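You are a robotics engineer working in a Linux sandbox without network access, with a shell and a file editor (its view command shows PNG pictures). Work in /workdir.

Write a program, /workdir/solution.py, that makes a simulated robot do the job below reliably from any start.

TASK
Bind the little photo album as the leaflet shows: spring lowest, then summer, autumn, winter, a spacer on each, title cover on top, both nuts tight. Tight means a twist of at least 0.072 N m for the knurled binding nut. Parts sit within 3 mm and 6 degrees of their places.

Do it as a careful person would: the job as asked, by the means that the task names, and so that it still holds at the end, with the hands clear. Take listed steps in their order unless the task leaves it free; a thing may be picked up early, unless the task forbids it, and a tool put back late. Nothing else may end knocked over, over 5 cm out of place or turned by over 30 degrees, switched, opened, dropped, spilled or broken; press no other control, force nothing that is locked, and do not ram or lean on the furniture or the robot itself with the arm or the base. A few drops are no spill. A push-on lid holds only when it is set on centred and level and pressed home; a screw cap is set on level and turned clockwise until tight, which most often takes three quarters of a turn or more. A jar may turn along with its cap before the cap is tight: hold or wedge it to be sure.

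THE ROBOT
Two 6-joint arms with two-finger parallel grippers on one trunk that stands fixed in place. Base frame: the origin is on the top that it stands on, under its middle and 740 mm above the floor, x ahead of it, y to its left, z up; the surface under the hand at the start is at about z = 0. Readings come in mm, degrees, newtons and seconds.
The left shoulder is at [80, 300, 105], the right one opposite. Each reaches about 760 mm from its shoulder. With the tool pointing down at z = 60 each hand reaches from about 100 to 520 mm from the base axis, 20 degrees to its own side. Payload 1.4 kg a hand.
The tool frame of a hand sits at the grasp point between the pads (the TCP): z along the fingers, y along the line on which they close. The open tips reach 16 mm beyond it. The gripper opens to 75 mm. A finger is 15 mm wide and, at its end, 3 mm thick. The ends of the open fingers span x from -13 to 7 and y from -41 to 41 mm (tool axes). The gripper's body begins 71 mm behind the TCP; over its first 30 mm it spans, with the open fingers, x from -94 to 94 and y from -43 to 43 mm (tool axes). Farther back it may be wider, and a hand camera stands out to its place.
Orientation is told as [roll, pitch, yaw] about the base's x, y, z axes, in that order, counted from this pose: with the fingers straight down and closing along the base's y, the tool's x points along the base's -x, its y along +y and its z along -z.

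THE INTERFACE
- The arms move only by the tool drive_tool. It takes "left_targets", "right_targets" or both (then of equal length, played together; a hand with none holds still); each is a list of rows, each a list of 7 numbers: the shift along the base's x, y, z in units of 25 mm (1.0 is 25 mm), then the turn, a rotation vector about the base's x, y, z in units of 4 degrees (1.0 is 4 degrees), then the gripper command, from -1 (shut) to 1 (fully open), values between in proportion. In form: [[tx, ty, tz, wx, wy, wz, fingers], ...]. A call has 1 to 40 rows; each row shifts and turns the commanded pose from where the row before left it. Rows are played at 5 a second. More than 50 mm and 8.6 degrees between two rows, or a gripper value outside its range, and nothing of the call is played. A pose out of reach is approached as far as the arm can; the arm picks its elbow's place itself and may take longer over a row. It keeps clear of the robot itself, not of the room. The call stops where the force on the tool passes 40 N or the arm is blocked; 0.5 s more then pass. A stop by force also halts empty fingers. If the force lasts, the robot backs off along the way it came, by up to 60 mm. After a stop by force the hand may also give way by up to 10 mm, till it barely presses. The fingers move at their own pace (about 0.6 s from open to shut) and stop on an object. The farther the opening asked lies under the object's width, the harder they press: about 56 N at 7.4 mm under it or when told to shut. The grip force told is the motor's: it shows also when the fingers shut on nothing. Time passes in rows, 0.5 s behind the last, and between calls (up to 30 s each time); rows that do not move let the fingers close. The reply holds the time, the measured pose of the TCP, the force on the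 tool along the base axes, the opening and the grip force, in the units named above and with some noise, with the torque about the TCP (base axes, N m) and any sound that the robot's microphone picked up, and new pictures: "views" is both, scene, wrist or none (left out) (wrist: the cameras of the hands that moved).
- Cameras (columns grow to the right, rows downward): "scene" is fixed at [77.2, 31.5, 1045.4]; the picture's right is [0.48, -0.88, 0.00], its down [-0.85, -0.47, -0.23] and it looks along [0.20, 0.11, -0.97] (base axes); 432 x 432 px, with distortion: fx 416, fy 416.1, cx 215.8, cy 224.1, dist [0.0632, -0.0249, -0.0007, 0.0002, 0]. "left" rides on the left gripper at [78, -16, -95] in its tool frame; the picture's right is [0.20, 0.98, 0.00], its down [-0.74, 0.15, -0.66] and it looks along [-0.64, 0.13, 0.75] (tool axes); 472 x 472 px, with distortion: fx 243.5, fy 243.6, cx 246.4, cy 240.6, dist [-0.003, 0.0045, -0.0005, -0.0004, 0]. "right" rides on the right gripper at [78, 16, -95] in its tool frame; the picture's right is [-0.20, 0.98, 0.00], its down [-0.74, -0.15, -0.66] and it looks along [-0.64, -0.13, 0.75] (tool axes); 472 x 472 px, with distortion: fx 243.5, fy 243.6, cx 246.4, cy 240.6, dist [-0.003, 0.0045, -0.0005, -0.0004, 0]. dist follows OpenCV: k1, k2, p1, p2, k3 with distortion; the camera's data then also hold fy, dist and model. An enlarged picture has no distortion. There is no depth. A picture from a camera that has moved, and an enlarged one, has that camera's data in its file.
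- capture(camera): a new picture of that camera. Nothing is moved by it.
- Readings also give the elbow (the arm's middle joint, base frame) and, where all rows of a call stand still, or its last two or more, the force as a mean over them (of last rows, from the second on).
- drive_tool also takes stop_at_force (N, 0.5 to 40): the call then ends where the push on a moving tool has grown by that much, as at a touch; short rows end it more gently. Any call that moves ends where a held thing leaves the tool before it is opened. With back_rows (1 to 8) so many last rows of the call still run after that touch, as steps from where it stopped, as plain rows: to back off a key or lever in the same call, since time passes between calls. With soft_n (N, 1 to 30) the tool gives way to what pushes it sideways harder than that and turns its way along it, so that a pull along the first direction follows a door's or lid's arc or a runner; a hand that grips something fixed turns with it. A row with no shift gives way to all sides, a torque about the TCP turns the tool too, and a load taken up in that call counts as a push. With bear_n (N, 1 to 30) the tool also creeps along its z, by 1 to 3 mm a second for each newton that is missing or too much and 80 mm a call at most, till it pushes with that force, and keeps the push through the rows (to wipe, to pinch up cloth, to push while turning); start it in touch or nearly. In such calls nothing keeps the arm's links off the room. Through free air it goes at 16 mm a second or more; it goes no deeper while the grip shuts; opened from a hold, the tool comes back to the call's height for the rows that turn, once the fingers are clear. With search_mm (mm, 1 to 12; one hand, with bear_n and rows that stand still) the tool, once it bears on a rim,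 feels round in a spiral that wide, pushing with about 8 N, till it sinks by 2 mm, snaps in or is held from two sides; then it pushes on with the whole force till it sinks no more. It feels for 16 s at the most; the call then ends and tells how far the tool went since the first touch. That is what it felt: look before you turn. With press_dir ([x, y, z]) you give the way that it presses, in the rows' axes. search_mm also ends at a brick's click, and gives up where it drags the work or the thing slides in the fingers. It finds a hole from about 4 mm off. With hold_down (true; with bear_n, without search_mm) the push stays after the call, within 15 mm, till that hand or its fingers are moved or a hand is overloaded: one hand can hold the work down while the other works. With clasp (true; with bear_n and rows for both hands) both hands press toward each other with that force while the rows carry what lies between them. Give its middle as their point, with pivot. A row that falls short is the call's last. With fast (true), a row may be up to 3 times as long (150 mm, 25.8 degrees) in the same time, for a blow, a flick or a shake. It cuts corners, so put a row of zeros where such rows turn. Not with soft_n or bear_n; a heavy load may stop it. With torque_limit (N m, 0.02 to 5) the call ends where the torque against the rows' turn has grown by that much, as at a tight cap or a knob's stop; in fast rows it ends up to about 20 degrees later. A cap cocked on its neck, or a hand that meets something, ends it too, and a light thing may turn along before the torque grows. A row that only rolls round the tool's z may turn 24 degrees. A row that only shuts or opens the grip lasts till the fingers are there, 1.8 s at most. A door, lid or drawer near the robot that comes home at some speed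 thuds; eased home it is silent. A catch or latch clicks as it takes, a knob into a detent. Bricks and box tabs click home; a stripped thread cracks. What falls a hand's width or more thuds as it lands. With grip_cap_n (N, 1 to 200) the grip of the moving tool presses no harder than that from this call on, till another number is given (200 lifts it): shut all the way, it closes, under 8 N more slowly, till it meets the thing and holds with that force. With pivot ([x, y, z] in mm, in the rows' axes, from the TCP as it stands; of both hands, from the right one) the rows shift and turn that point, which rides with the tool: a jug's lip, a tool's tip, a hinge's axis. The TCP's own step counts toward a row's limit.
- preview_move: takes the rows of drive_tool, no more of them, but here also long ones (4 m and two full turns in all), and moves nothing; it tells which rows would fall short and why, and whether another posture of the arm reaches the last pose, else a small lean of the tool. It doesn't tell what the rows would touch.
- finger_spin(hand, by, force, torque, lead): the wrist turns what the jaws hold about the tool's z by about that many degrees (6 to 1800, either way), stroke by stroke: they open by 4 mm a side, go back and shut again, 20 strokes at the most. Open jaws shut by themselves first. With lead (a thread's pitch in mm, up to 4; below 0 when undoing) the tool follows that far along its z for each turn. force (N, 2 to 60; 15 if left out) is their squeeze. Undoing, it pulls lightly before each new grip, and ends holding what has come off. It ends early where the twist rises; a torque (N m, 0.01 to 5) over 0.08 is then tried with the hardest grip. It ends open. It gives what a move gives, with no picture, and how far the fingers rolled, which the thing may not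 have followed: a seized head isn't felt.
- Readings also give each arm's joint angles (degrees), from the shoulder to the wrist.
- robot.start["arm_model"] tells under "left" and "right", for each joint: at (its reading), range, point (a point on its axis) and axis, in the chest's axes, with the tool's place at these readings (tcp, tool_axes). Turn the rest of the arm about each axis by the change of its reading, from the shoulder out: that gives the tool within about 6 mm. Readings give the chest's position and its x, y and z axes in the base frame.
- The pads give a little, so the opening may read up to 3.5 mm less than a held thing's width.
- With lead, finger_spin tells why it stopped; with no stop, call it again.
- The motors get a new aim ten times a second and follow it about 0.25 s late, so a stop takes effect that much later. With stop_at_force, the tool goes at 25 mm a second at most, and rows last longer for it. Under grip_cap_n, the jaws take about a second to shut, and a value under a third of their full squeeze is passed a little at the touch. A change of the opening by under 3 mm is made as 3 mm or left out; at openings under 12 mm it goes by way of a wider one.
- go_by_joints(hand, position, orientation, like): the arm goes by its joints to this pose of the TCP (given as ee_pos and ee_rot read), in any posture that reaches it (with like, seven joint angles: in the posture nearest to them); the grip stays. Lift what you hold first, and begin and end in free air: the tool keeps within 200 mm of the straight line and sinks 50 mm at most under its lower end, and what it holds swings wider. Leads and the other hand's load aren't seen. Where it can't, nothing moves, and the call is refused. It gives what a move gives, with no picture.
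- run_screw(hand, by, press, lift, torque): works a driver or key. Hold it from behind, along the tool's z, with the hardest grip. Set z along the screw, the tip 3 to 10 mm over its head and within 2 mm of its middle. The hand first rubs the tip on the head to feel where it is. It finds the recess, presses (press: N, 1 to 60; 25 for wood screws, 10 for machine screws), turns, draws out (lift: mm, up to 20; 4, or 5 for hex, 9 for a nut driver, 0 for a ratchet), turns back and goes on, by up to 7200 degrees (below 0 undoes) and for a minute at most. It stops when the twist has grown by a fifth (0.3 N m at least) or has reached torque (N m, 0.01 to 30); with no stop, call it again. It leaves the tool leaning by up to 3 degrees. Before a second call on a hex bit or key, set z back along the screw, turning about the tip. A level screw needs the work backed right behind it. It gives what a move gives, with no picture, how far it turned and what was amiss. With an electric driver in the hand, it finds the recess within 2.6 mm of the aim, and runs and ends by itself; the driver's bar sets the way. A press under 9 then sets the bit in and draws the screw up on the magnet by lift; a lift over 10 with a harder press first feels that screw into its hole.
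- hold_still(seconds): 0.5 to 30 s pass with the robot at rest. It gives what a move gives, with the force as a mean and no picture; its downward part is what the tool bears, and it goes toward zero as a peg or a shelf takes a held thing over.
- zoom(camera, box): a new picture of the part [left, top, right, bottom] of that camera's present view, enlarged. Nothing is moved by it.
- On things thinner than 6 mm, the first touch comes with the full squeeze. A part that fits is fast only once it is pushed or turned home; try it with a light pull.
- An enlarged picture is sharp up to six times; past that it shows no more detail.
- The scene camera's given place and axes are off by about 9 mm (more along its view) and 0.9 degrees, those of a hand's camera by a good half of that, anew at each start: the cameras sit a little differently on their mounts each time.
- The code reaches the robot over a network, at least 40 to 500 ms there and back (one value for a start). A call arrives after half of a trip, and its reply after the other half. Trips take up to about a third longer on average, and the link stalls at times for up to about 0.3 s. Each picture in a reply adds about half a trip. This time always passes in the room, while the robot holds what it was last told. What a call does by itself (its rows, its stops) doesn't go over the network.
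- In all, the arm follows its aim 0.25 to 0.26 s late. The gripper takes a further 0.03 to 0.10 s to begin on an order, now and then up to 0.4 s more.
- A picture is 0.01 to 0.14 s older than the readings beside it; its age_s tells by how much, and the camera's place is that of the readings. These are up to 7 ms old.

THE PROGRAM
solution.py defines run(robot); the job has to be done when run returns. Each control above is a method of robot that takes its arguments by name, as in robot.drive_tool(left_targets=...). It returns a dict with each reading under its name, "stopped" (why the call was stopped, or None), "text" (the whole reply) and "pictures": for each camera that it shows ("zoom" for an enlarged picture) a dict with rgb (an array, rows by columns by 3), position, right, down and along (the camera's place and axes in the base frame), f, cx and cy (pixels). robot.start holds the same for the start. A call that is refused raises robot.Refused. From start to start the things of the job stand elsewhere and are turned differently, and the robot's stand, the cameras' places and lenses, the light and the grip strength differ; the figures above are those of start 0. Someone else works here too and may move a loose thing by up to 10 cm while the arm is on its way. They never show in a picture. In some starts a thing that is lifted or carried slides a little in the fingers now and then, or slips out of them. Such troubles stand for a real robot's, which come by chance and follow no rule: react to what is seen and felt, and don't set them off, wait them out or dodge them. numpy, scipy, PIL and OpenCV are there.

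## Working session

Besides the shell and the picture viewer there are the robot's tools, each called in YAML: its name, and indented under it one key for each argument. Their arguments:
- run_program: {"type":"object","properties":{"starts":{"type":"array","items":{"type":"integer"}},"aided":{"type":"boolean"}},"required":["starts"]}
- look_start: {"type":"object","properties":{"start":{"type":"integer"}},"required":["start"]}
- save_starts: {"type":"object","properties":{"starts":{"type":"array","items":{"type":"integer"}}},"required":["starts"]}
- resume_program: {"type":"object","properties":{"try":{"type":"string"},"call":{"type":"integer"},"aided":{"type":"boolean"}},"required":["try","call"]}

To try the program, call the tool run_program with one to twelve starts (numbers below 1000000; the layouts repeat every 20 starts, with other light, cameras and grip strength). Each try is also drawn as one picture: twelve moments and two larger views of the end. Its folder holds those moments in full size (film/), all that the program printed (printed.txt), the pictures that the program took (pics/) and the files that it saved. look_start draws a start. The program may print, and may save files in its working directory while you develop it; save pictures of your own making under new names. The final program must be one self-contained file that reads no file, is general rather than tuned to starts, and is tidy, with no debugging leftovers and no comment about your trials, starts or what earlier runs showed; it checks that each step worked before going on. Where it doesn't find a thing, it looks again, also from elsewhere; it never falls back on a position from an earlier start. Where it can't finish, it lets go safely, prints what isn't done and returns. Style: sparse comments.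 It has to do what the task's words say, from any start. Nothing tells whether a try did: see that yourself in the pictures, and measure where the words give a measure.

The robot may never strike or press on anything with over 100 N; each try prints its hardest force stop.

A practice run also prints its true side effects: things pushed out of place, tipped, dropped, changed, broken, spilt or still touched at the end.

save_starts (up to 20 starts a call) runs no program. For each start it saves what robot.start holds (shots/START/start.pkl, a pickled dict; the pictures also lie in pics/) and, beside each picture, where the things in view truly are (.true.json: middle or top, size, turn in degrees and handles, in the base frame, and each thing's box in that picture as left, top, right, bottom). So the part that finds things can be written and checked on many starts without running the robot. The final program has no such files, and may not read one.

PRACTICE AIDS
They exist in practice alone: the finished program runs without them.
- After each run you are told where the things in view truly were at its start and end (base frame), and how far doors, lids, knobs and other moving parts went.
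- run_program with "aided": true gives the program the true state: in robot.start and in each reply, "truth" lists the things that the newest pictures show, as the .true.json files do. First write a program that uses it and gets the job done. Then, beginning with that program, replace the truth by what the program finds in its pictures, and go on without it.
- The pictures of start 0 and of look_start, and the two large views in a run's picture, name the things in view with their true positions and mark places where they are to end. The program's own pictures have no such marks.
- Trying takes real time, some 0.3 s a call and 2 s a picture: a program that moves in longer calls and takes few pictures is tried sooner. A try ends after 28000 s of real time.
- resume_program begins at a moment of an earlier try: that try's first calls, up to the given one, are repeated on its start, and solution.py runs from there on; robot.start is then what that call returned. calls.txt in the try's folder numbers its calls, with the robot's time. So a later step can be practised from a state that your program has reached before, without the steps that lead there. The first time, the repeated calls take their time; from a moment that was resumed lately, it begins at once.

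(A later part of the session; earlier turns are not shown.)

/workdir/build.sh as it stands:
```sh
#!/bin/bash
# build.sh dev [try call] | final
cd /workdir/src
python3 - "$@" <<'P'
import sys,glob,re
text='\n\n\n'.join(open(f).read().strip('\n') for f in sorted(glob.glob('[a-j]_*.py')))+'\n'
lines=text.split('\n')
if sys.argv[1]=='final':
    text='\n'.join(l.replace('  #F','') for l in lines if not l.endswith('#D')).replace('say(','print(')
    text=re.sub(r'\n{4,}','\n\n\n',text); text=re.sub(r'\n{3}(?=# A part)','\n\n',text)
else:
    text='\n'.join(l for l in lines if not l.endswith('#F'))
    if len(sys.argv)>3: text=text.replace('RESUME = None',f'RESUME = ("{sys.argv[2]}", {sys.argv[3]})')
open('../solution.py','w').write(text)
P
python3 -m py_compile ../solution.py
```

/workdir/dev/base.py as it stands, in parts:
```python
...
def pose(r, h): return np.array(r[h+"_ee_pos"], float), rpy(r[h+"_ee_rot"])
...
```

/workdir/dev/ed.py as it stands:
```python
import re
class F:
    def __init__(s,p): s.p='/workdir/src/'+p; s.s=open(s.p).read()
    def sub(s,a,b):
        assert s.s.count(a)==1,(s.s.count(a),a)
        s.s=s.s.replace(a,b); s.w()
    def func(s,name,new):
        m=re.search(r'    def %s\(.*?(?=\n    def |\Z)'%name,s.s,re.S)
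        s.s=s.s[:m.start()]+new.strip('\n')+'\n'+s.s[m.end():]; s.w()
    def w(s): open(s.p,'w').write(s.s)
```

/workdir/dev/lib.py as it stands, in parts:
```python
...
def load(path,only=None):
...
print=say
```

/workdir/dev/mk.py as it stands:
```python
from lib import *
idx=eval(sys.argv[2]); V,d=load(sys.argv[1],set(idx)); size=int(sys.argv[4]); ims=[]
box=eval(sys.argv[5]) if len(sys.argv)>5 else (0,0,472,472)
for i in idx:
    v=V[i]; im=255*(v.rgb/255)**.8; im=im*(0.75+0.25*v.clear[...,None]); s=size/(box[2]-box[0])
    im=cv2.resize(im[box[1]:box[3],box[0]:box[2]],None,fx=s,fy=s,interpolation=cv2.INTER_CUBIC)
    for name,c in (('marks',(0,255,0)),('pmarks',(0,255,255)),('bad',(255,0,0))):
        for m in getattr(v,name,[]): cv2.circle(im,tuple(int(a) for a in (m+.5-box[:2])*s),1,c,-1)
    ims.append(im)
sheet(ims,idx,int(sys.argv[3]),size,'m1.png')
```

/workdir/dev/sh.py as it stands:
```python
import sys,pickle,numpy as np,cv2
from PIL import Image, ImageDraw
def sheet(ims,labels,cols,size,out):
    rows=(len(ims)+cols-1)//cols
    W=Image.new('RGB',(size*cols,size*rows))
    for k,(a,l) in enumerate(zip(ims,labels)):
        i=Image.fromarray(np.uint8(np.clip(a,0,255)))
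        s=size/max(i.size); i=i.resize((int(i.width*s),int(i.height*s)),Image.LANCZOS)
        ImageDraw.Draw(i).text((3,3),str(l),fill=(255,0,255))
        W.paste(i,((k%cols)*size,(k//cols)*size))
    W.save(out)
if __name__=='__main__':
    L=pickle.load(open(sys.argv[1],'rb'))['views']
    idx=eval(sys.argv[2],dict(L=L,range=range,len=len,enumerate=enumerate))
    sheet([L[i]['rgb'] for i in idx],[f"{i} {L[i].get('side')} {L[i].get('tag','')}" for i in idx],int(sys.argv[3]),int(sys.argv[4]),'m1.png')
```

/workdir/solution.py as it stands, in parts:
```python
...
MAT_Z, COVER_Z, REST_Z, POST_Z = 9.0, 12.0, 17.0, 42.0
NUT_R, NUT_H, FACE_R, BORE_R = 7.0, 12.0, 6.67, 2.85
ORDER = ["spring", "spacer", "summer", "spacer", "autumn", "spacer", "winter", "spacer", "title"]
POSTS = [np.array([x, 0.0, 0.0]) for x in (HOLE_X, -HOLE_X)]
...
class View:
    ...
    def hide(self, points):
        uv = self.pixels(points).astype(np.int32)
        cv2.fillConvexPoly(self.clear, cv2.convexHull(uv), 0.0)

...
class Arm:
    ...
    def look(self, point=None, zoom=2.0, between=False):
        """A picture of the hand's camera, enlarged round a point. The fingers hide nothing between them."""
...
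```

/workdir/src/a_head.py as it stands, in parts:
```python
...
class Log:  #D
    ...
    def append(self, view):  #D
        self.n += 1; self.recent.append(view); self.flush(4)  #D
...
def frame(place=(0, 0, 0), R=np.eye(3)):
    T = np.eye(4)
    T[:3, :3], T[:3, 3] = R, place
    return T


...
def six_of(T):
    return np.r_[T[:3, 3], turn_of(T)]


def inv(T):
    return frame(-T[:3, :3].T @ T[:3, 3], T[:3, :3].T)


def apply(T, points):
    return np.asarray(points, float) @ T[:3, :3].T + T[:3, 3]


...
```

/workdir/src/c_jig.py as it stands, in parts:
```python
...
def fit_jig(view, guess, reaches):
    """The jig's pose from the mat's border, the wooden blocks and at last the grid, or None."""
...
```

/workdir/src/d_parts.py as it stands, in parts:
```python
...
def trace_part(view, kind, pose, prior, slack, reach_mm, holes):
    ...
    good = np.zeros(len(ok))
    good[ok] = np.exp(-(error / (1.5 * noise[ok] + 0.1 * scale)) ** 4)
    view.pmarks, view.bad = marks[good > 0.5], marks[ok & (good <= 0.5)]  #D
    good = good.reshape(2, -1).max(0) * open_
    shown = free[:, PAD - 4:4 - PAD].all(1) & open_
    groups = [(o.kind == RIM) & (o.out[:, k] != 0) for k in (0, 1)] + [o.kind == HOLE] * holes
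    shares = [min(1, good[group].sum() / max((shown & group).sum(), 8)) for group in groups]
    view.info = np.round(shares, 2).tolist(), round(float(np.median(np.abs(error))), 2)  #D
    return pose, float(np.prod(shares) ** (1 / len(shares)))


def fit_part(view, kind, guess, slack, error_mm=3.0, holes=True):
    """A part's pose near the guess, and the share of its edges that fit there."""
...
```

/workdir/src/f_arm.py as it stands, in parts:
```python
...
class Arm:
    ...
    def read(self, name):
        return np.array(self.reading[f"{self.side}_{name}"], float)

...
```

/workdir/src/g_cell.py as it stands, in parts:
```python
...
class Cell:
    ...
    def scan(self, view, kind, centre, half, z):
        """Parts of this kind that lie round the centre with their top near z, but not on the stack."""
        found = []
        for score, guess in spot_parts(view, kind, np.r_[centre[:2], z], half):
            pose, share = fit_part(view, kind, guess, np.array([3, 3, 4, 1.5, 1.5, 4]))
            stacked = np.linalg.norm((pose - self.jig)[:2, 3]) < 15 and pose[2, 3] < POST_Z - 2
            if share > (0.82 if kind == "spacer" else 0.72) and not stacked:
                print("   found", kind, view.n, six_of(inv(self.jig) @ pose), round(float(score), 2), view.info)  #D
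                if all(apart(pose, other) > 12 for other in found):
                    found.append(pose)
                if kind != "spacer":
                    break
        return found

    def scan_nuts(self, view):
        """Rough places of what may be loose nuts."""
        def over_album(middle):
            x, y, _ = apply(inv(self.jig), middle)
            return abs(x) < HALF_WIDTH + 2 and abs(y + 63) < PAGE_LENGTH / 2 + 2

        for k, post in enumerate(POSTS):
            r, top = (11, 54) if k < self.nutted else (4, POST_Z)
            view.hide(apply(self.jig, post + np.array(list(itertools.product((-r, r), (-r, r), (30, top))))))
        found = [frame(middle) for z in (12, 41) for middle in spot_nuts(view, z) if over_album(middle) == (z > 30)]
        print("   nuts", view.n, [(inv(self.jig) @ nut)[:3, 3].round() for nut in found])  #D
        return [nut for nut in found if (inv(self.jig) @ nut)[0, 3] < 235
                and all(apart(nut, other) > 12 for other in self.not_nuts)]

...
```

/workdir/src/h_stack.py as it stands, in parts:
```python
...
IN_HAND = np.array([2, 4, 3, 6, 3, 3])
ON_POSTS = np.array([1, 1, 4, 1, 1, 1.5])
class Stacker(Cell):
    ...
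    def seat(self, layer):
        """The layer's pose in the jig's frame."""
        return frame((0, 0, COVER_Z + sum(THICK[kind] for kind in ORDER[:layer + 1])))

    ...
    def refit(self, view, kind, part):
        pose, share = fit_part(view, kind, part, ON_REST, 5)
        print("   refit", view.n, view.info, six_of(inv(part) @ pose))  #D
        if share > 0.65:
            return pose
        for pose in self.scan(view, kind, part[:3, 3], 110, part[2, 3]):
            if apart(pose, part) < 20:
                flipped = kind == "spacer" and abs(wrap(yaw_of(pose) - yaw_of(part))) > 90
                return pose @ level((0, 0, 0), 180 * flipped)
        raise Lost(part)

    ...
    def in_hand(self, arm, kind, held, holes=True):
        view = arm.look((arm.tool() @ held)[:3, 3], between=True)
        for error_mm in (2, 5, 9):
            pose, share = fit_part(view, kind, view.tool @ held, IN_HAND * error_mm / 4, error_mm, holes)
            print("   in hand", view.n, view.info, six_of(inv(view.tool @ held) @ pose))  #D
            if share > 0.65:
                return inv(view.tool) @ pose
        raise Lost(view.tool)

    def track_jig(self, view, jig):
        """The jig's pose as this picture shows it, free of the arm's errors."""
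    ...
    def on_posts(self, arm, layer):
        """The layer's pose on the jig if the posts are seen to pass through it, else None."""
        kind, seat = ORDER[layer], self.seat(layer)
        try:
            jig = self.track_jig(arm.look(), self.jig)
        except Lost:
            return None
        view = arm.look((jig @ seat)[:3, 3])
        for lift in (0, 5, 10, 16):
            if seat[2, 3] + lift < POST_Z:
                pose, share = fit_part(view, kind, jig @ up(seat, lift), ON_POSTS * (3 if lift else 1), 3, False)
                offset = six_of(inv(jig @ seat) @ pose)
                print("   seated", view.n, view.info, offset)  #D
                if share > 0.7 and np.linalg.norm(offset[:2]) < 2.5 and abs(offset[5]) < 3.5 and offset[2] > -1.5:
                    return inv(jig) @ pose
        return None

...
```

```bash
cd /workdir/dev; grep -n "found winter" ../runs/031_start49/trace.txt; python3 mk.py ../runs/031_start41/log.pkl "[40,42]" 2 600; cp m1.png a.png; python3 mk.py ../runs/031_start55/log.pkl "[110,111]" 2 600; python3 -c "
import cv2,numpy as np
cv2.imwrite('m1.png',np.vstack([cv2.imread('a.png'),cv2.imread('m1.png')]))"
```

```text
25:   found winter 27 [  12.48   95.58   27.      4.     -1.08 -175.24] 2.58 ([0.86, 1.0, 0.46], 0.16)
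344:   found winter 128 [  6.77 246.66  18.24   0.16   0.18   5.5 ] 3.39 ([1.0, 1.0, 0.96], 0.08)
```

View /workdir/dev/m1.png

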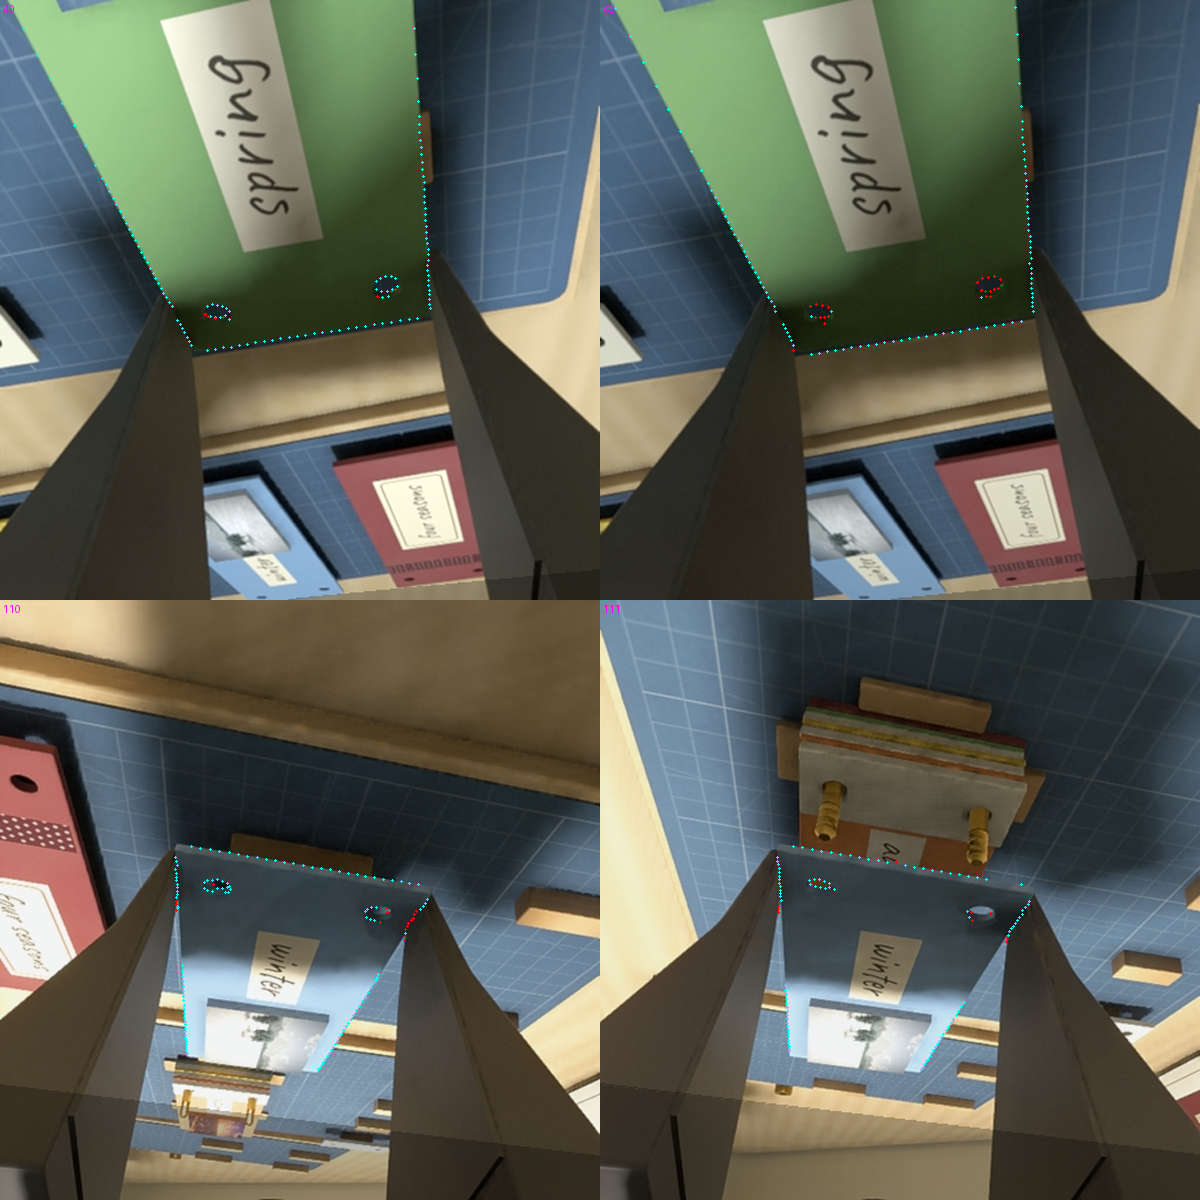

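```bash
cd /workdir/dev; python3 - <<'P'
from ed import F
f=F('h_stack.py')
f.sub("        for error_mm in (2, 5, 9):\n","        for error_mm, enough in ((2, 0.65), (5, 0.65), (9, 0.65), (0.5, 0.4)):\n")
f.sub("""            if share > 0.65:
                return inv(view.tool) @ pose""","""            if share > enough:
                return inv(view.tool) @ pose""")
f=F('g_cell.py')
f.sub("""            if share > (0.82 if kind == "spacer" else 0.72) and not stacked:""","""            if share > (0.82 if kind == "spacer" else 0.72) and abs(pose[2, 3] - z) < 7 and not stacked:""")
P
cat > q2.py <<'P'
from lib import *
for run,k in ((41,42),(55,111)):
    V,d=load(f'/workdir/runs/031_start{run}/log.pkl',{k}); v=V[k]; kind,guess,*_=v.calls[0]
    p,s=fit_part(v,kind,guess,IN_HAND*0.5/4,0.5,True); print(run,s,v.info,six_of(inv(guess)@p))
    for dy in (2,-2,4,-4,8):
        g=guess@frame((0,dy,0)); p,s=fit_part(v,kind,g,IN_HAND*0.5/4,0.5,True); print('   off',dy,round(s,2),six_of(inv(guess)@p))
P
python3 q2.py; sed -n '/STATE .* 12/,$p' ../runs/031_start52/trace.txt | grep -v "step\|settle" | cut -c1-140; for s in 42 44 46 49 50 51 53 54; do sed -n '/STATE .* 12/,$p' ../runs/031_start$s/trace.txt | grep "seated" | cut -c1-140; done; cat ../runs/031_start*/trace.txt | grep "found" | awk '{print $2, $6}' | head -0; cat ../runs/031_start*/trace.txt | grep "found" | python3 -c "
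import sys,re,numpy as np
Z={}
for l in sys.stdin:
    m=re.search(r'found (\w+) \d+ \[([^\]]*)\]',l); v=[float(x) for x in m.group(2).split()]; Z.setdefault(m.group(1),[]).append(v[2])
for k,v in Z.items(): print(k,len(v),np.percentile(v,[0,5,50,95,100]))"
```

```text
41 0.05196491367201328 ([0.96, 0.0, 0.98], 0.25) [-0.06  0.09  0.11  0.11 -0.05  0.05]
   off 2 0.51 [-0.08  1.43 -0.06  0.04 -0.33  0.04]
   off -2 0.0 [-0.03 -2.41  0.05  0.01  0.02  0.03]
   off 4 0.0 [-0.06  4.12  0.08  0.09 -0.08  0.04]
   off -4 0.0 [-0.08 -3.78  0.03  0.09 -0.22  0.07]
   off 8 0.0 [-0.04  8.53  0.19  0.11  0.17  0.03]
55 0.6308499811317312 ([0.56, 0.87, 0.52], 0.1) [ 0.04  0.06  0.05  0.1  -0.03  0.01]
   off 2 0.21 [0.05 2.52 0.09 0.15 0.05 0.01]
   off -2 0.0 [ 0.05 -1.88  0.02  0.09 -0.06 -0.  ]
   off 4 0.22 [ 0.05  4.    0.13  0.18 -0.01  0.01]
   off -4 0.0 [ 0.06 -3.83  0.03  0.1   0.03  0.  ]
   off 8 0.23 [ 0.04  8.47  0.02  0.07 -0.14 -0.01]
STATE 860 12
   jig 268 ([319, 307], [102, 92], 0.98, 0.08) [-3.04  1.44  0.91  0.17  0.22  0.03]
   seated 269 ([0.88, 1.0], 0.1) [-0.89  1.18 -0.15 -1.32 -1.09 -0.14]
   height 2.140894937442411
   jig 270 ([319, 308], [99, 91], 0.98, 0.08) [-3.04  1.26  1.36  0.19  0.26 -0.02]
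   seated 271 ([0.88, 1.0], 0.11) [-0.9   1.17 -0.15 -1.32 -1.09 -0.1 ]
   height 2.1429703395740916
   jig 272 ([316, 299], [97, 90], 0.97, 0.08) [-3.24  1.33  1.21  0.17  0.24  0.02]
   seated 273 ([0.88, 1.0], 0.11) [-0.85  1.15 -0.06 -1.07 -0.76 -0.02]
   height 1.7972557311597086
USAGE 37 s 192 MB
   seated 337 ([0.8, 0.64], 0.11) [-0.36  0.8   0.07  0.13  0.29  0.59]
   seated 296 ([0.89, 1.0], 0.07) [-0.9   0.36  0.16 -0.   -0.03  0.58]
   seated 357 ([0.89, 0.65], 0.08) [-0.66  0.52  0.01 -0.01  0.04  0.9 ]
   seated 302 ([0.91, 0.63], 0.06) [-1.18  0.38  0.   -0.03 -0.12  1.28]
   seated 289 ([0.88, 1.0], 0.11) [-0.34  1.01 -0.23 -0.25 -0.05  0.33]
   seated 264 ([0.9, 1.0], 0.09) [-0.95  0.44  0.19  0.39  0.16  0.16]
   seated 300 ([0.91, 0.61], 0.15) [ 0.1   0.88  0.28 -0.19  0.21 -0.19]
   seated 284 ([0.9, 0.71], 0.07) [-1.21  0.98  0.04  0.14 -0.1   0.38]
spacer 57 [16.67 18.99 19.83 20.63 22.33]
autumn 12 [16.57   16.9715 18.315  18.7185 18.9   ]
spring 12 [17.19   17.465  18.065  18.7945 18.8   ]
summer 11 [17.79  18.015 18.87  19.43  19.52 ]
winter 13 [17.46  17.508 18.81  23.646 27.   ]
title 11 [17.3   17.365 18.74  23.655 26.3  ]
```

```bash
cd /workdir/dev; python3 mk.py ../runs/031_start52/log.pkl "[269,273]" 2 600; cp m1.png a.png; python3 mk.py ../runs/031_start53/log.pkl "[299,300]" 2 600; python3 -c "
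import cv2,numpy as np
cv2.imwrite('m1.png',np.vstack([cv2.imread('a.png'),cv2.imread('m1.png')]))"
```

```text
(no output)
```

View /workdir/dev/m1.png

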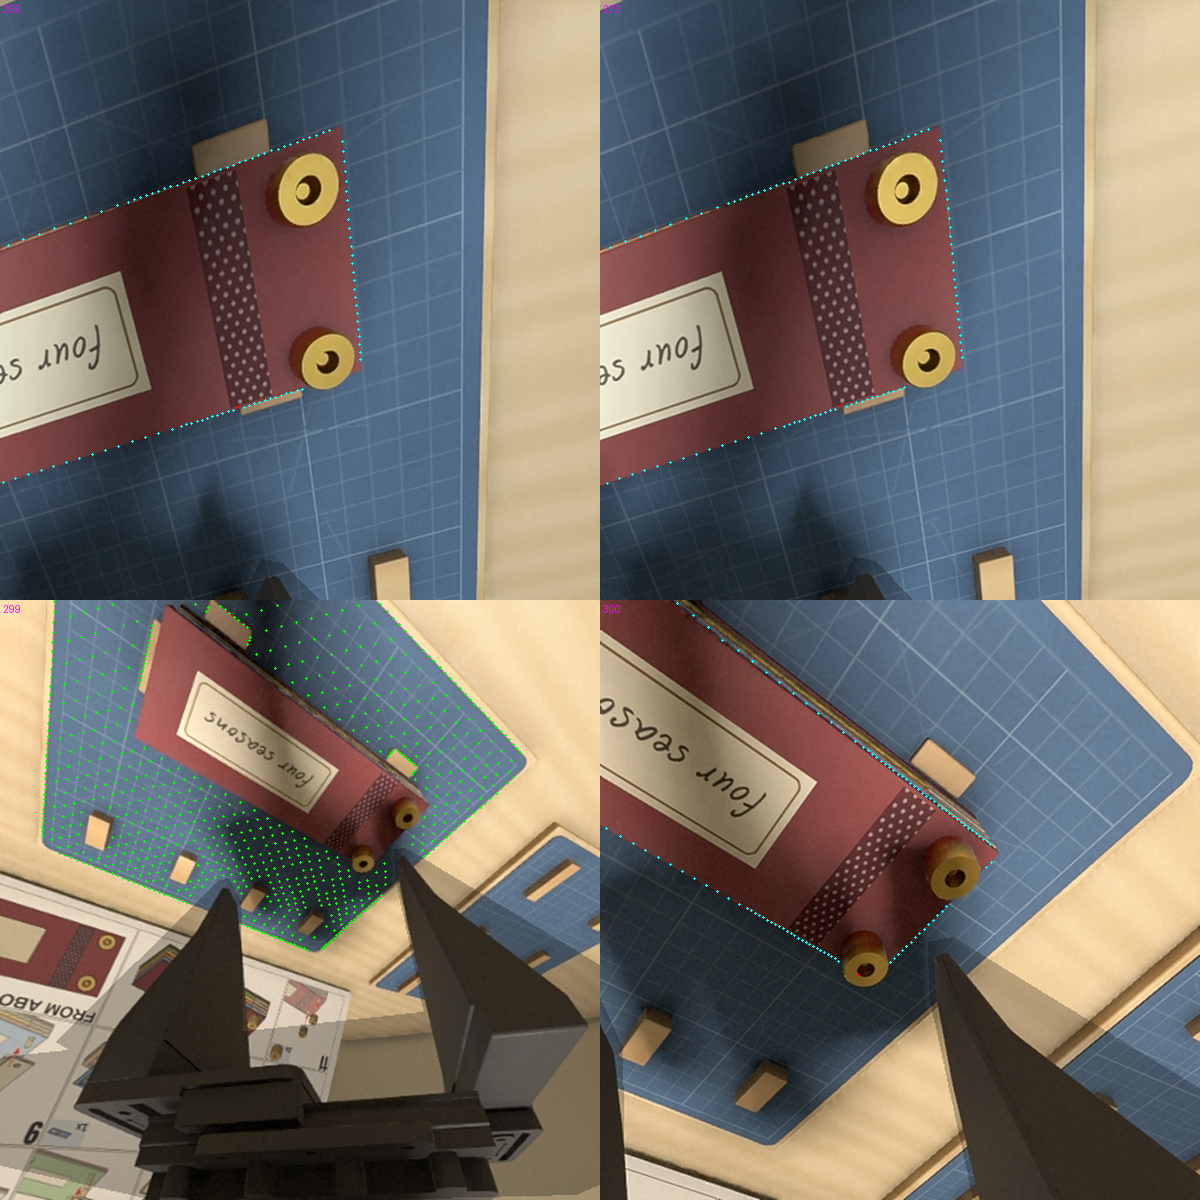

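```bash
cd /workdir/dev; python3 - <<'P'
from ed import F
f=F('d_parts.py')
f.sub("    return pose, float(np.prod(shares) ** (1 / len(shares)))","    return pose, float(np.prod(np.maximum(shares, 0.1)) ** (1 / len(shares)))")
P
cat > q3.py <<'P'
from lib import *
import re
for run in (42,44,46,49,50,51,52,53,54):
    T=open(f'/workdir/runs/031_start{run}/trace.txt').read(); T=T[re.search(r'STATE \d+ 12',T).end():]
    ks=[int(k) for k in re.findall(r'jig (\d+)',T)]
    V,d=load(f'/workdir/runs/031_start{run}/log.pkl',set(ks))
    for k in ks:
        v=V[k]; jig=fit_jig(v,d['jig'],(8,5,3,2,1.5)); seat=frame((0,0,33.8))
        p,s=fit_part(v,'title',jig@seat,ON_POSTS,3,False); o=six_of(inv(jig@seat)@p)
        print(run,k,round(s,2),v.info,o,'h',round(apply(inv(jig)@p,(0,-100,0))[2]-33.8,2))
P
python3 q3.py
```

```text
42 336 0.64 ([0.79, 0.53], 0.11) [-0.26  0.56 -0.48 -0.25  0.25  0.56] h -0.05
44 295 0.91 ([0.83, 1.0], 0.1) [-0.99  0.31 -0.32 -0.37  0.44  0.57] h 0.33
46 356 0.7 ([0.82, 0.6], 0.08) [-0.58  0.23 -0.2  -0.2   0.18  0.86] h 0.15
49 301 0.68 ([0.87, 0.54], 0.08) [-0.95  0.08 -0.38 -0.28 -0.04  1.16] h 0.1
50 288 0.86 ([0.8, 0.91], 0.11) [-0.47  0.63 -0.05 -0.03  0.31  0.46] h 0.01
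51 263 0.9 ([0.9, 0.89], 0.12) [-1.01  0.36 -0.26 -0.27  0.51  0.04] h 0.2
52 268 0.88 ([0.82, 0.95], 0.1) [-1.06  0.79  0.17 -0.05 -0.02  0.25] h 0.26
52 270 0.88 ([0.81, 0.97], 0.12) [-1.04  0.85 -0.01 -0.17 -0.13  0.22] h 0.29
52 272 0.9 ([0.84, 0.97], 0.11) [-1.02  0.79  0.32  0.03  0.01  0.21] h 0.27
53 299 0.8 ([0.93, 0.68], 0.21) [0.24 0.41 0.29 0.42 0.9  0.27] h -0.45
54 283 0.69 ([0.87, 0.54], 0.07) [-0.98  1.   -0.59 -0.27  0.11  0.29] h -0.12
```

```bash
cd /workdir/dev; python3 - <<'P'
from ed import F
f=F('g_cell.py')
f.sub('''        for k, post in enumerate(POSTS):
            r, top = (11, 54) if k < self.nutted else (4, POST_Z)
            view.hide(apply(self.jig, post + np.array(list(itertools.product((-r, r), (-r, r), (30, top))))))
''','''        self.hide_posts(view, self.jig, 4)
''')
f.sub('''    def scan_nuts(self, view):''','''    def hide_posts(self, view, jig, spare):
        for k, post in enumerate(POSTS):
            r, top = (NUT_R + spare, POST_Z + 3 * spare + 4) if k < self.nutted else (4, POST_Z)
            view.hide(apply(jig, post + np.array(list(itertools.product((-r, r), (-r, r), (33, top))))))

    def scan_nuts(self, view):''')
f.sub("POST_Z + 3 * spare + 4)","POST_Z + 5 + 2 * spare)")
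f.sub("(-r, r), (33, top))","(-r, r), (33 - spare, top))")
f=F('h_stack.py')
f.sub('''        kind, seat = ORDER[layer], self.seat(layer)
        try:
            jig = self.track_jig(arm.look(), self.jig)
        except Lost:
            return None
        view = arm.look((jig @ seat)[:3, 3])
''','''        kind, seat, view = ORDER[layer], self.seat(layer), arm.look()
        try:
            jig = self.track_jig(view, self.jig)
        except Lost:
            return None
        if self.nutted:
            self.hide_posts(view, jig, 0)
        else:
            view = arm.look((jig @ seat)[:3, 3])
''')
P
sed -i 's/        p,s=fit_part(v,.title./        class C: nutted=2\n        Cell.hide_posts(C,v,jig,0)\n&/' q3.py; python3 q3.py; cd ..; ./build.sh dev; python3 -m pyflakes solution.py 2>/dev/null | head
```

```text
42 336 0.99 ([1.0, 0.97], 0.1) [-0.25  0.54 -0.43 -0.22  0.12  0.55] h -0.06
44 295 0.95 ([0.9, 1.0], 0.11) [-1.    0.3  -0.3  -0.35  0.4   0.57] h 0.31
46 356 0.98 ([0.98, 0.97], 0.08) [-0.58  0.27 -0.26 -0.26  0.14  0.86] h 0.2
49 301 1.0 ([1.0, 1.0], 0.07) [-0.97  0.14 -0.44 -0.36  0.01  1.18] h 0.18
50 288 0.99 ([0.98, 1.0], 0.12) [-0.47  0.69 -0.24 -0.16  0.34  0.47] h 0.03
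51 263 0.99 ([0.98, 1.0], 0.12) [-0.99  0.39 -0.3  -0.33  0.58  0.03] h 0.27
52 268 0.94 ([0.89, 1.0], 0.1) [-1.06  0.79  0.19 -0.05 -0.06  0.24] h 0.27
52 270 0.94 ([0.89, 1.0], 0.12) [-1.04  0.85 -0.   -0.16 -0.16  0.22] h 0.28
52 272 0.95 ([0.91, 1.0], 0.12) [-1.02  0.81  0.29  0.   -0.01  0.21] h 0.29
53 299 0.99 ([1.0, 0.98], 0.25) [0.31 0.41 0.23 0.4  0.88 0.24] h -0.46
54 283 1.0 ([1.0, 1.0], 0.07) [-0.97  1.01 -0.63 -0.28  0.17  0.29] h -0.14
```

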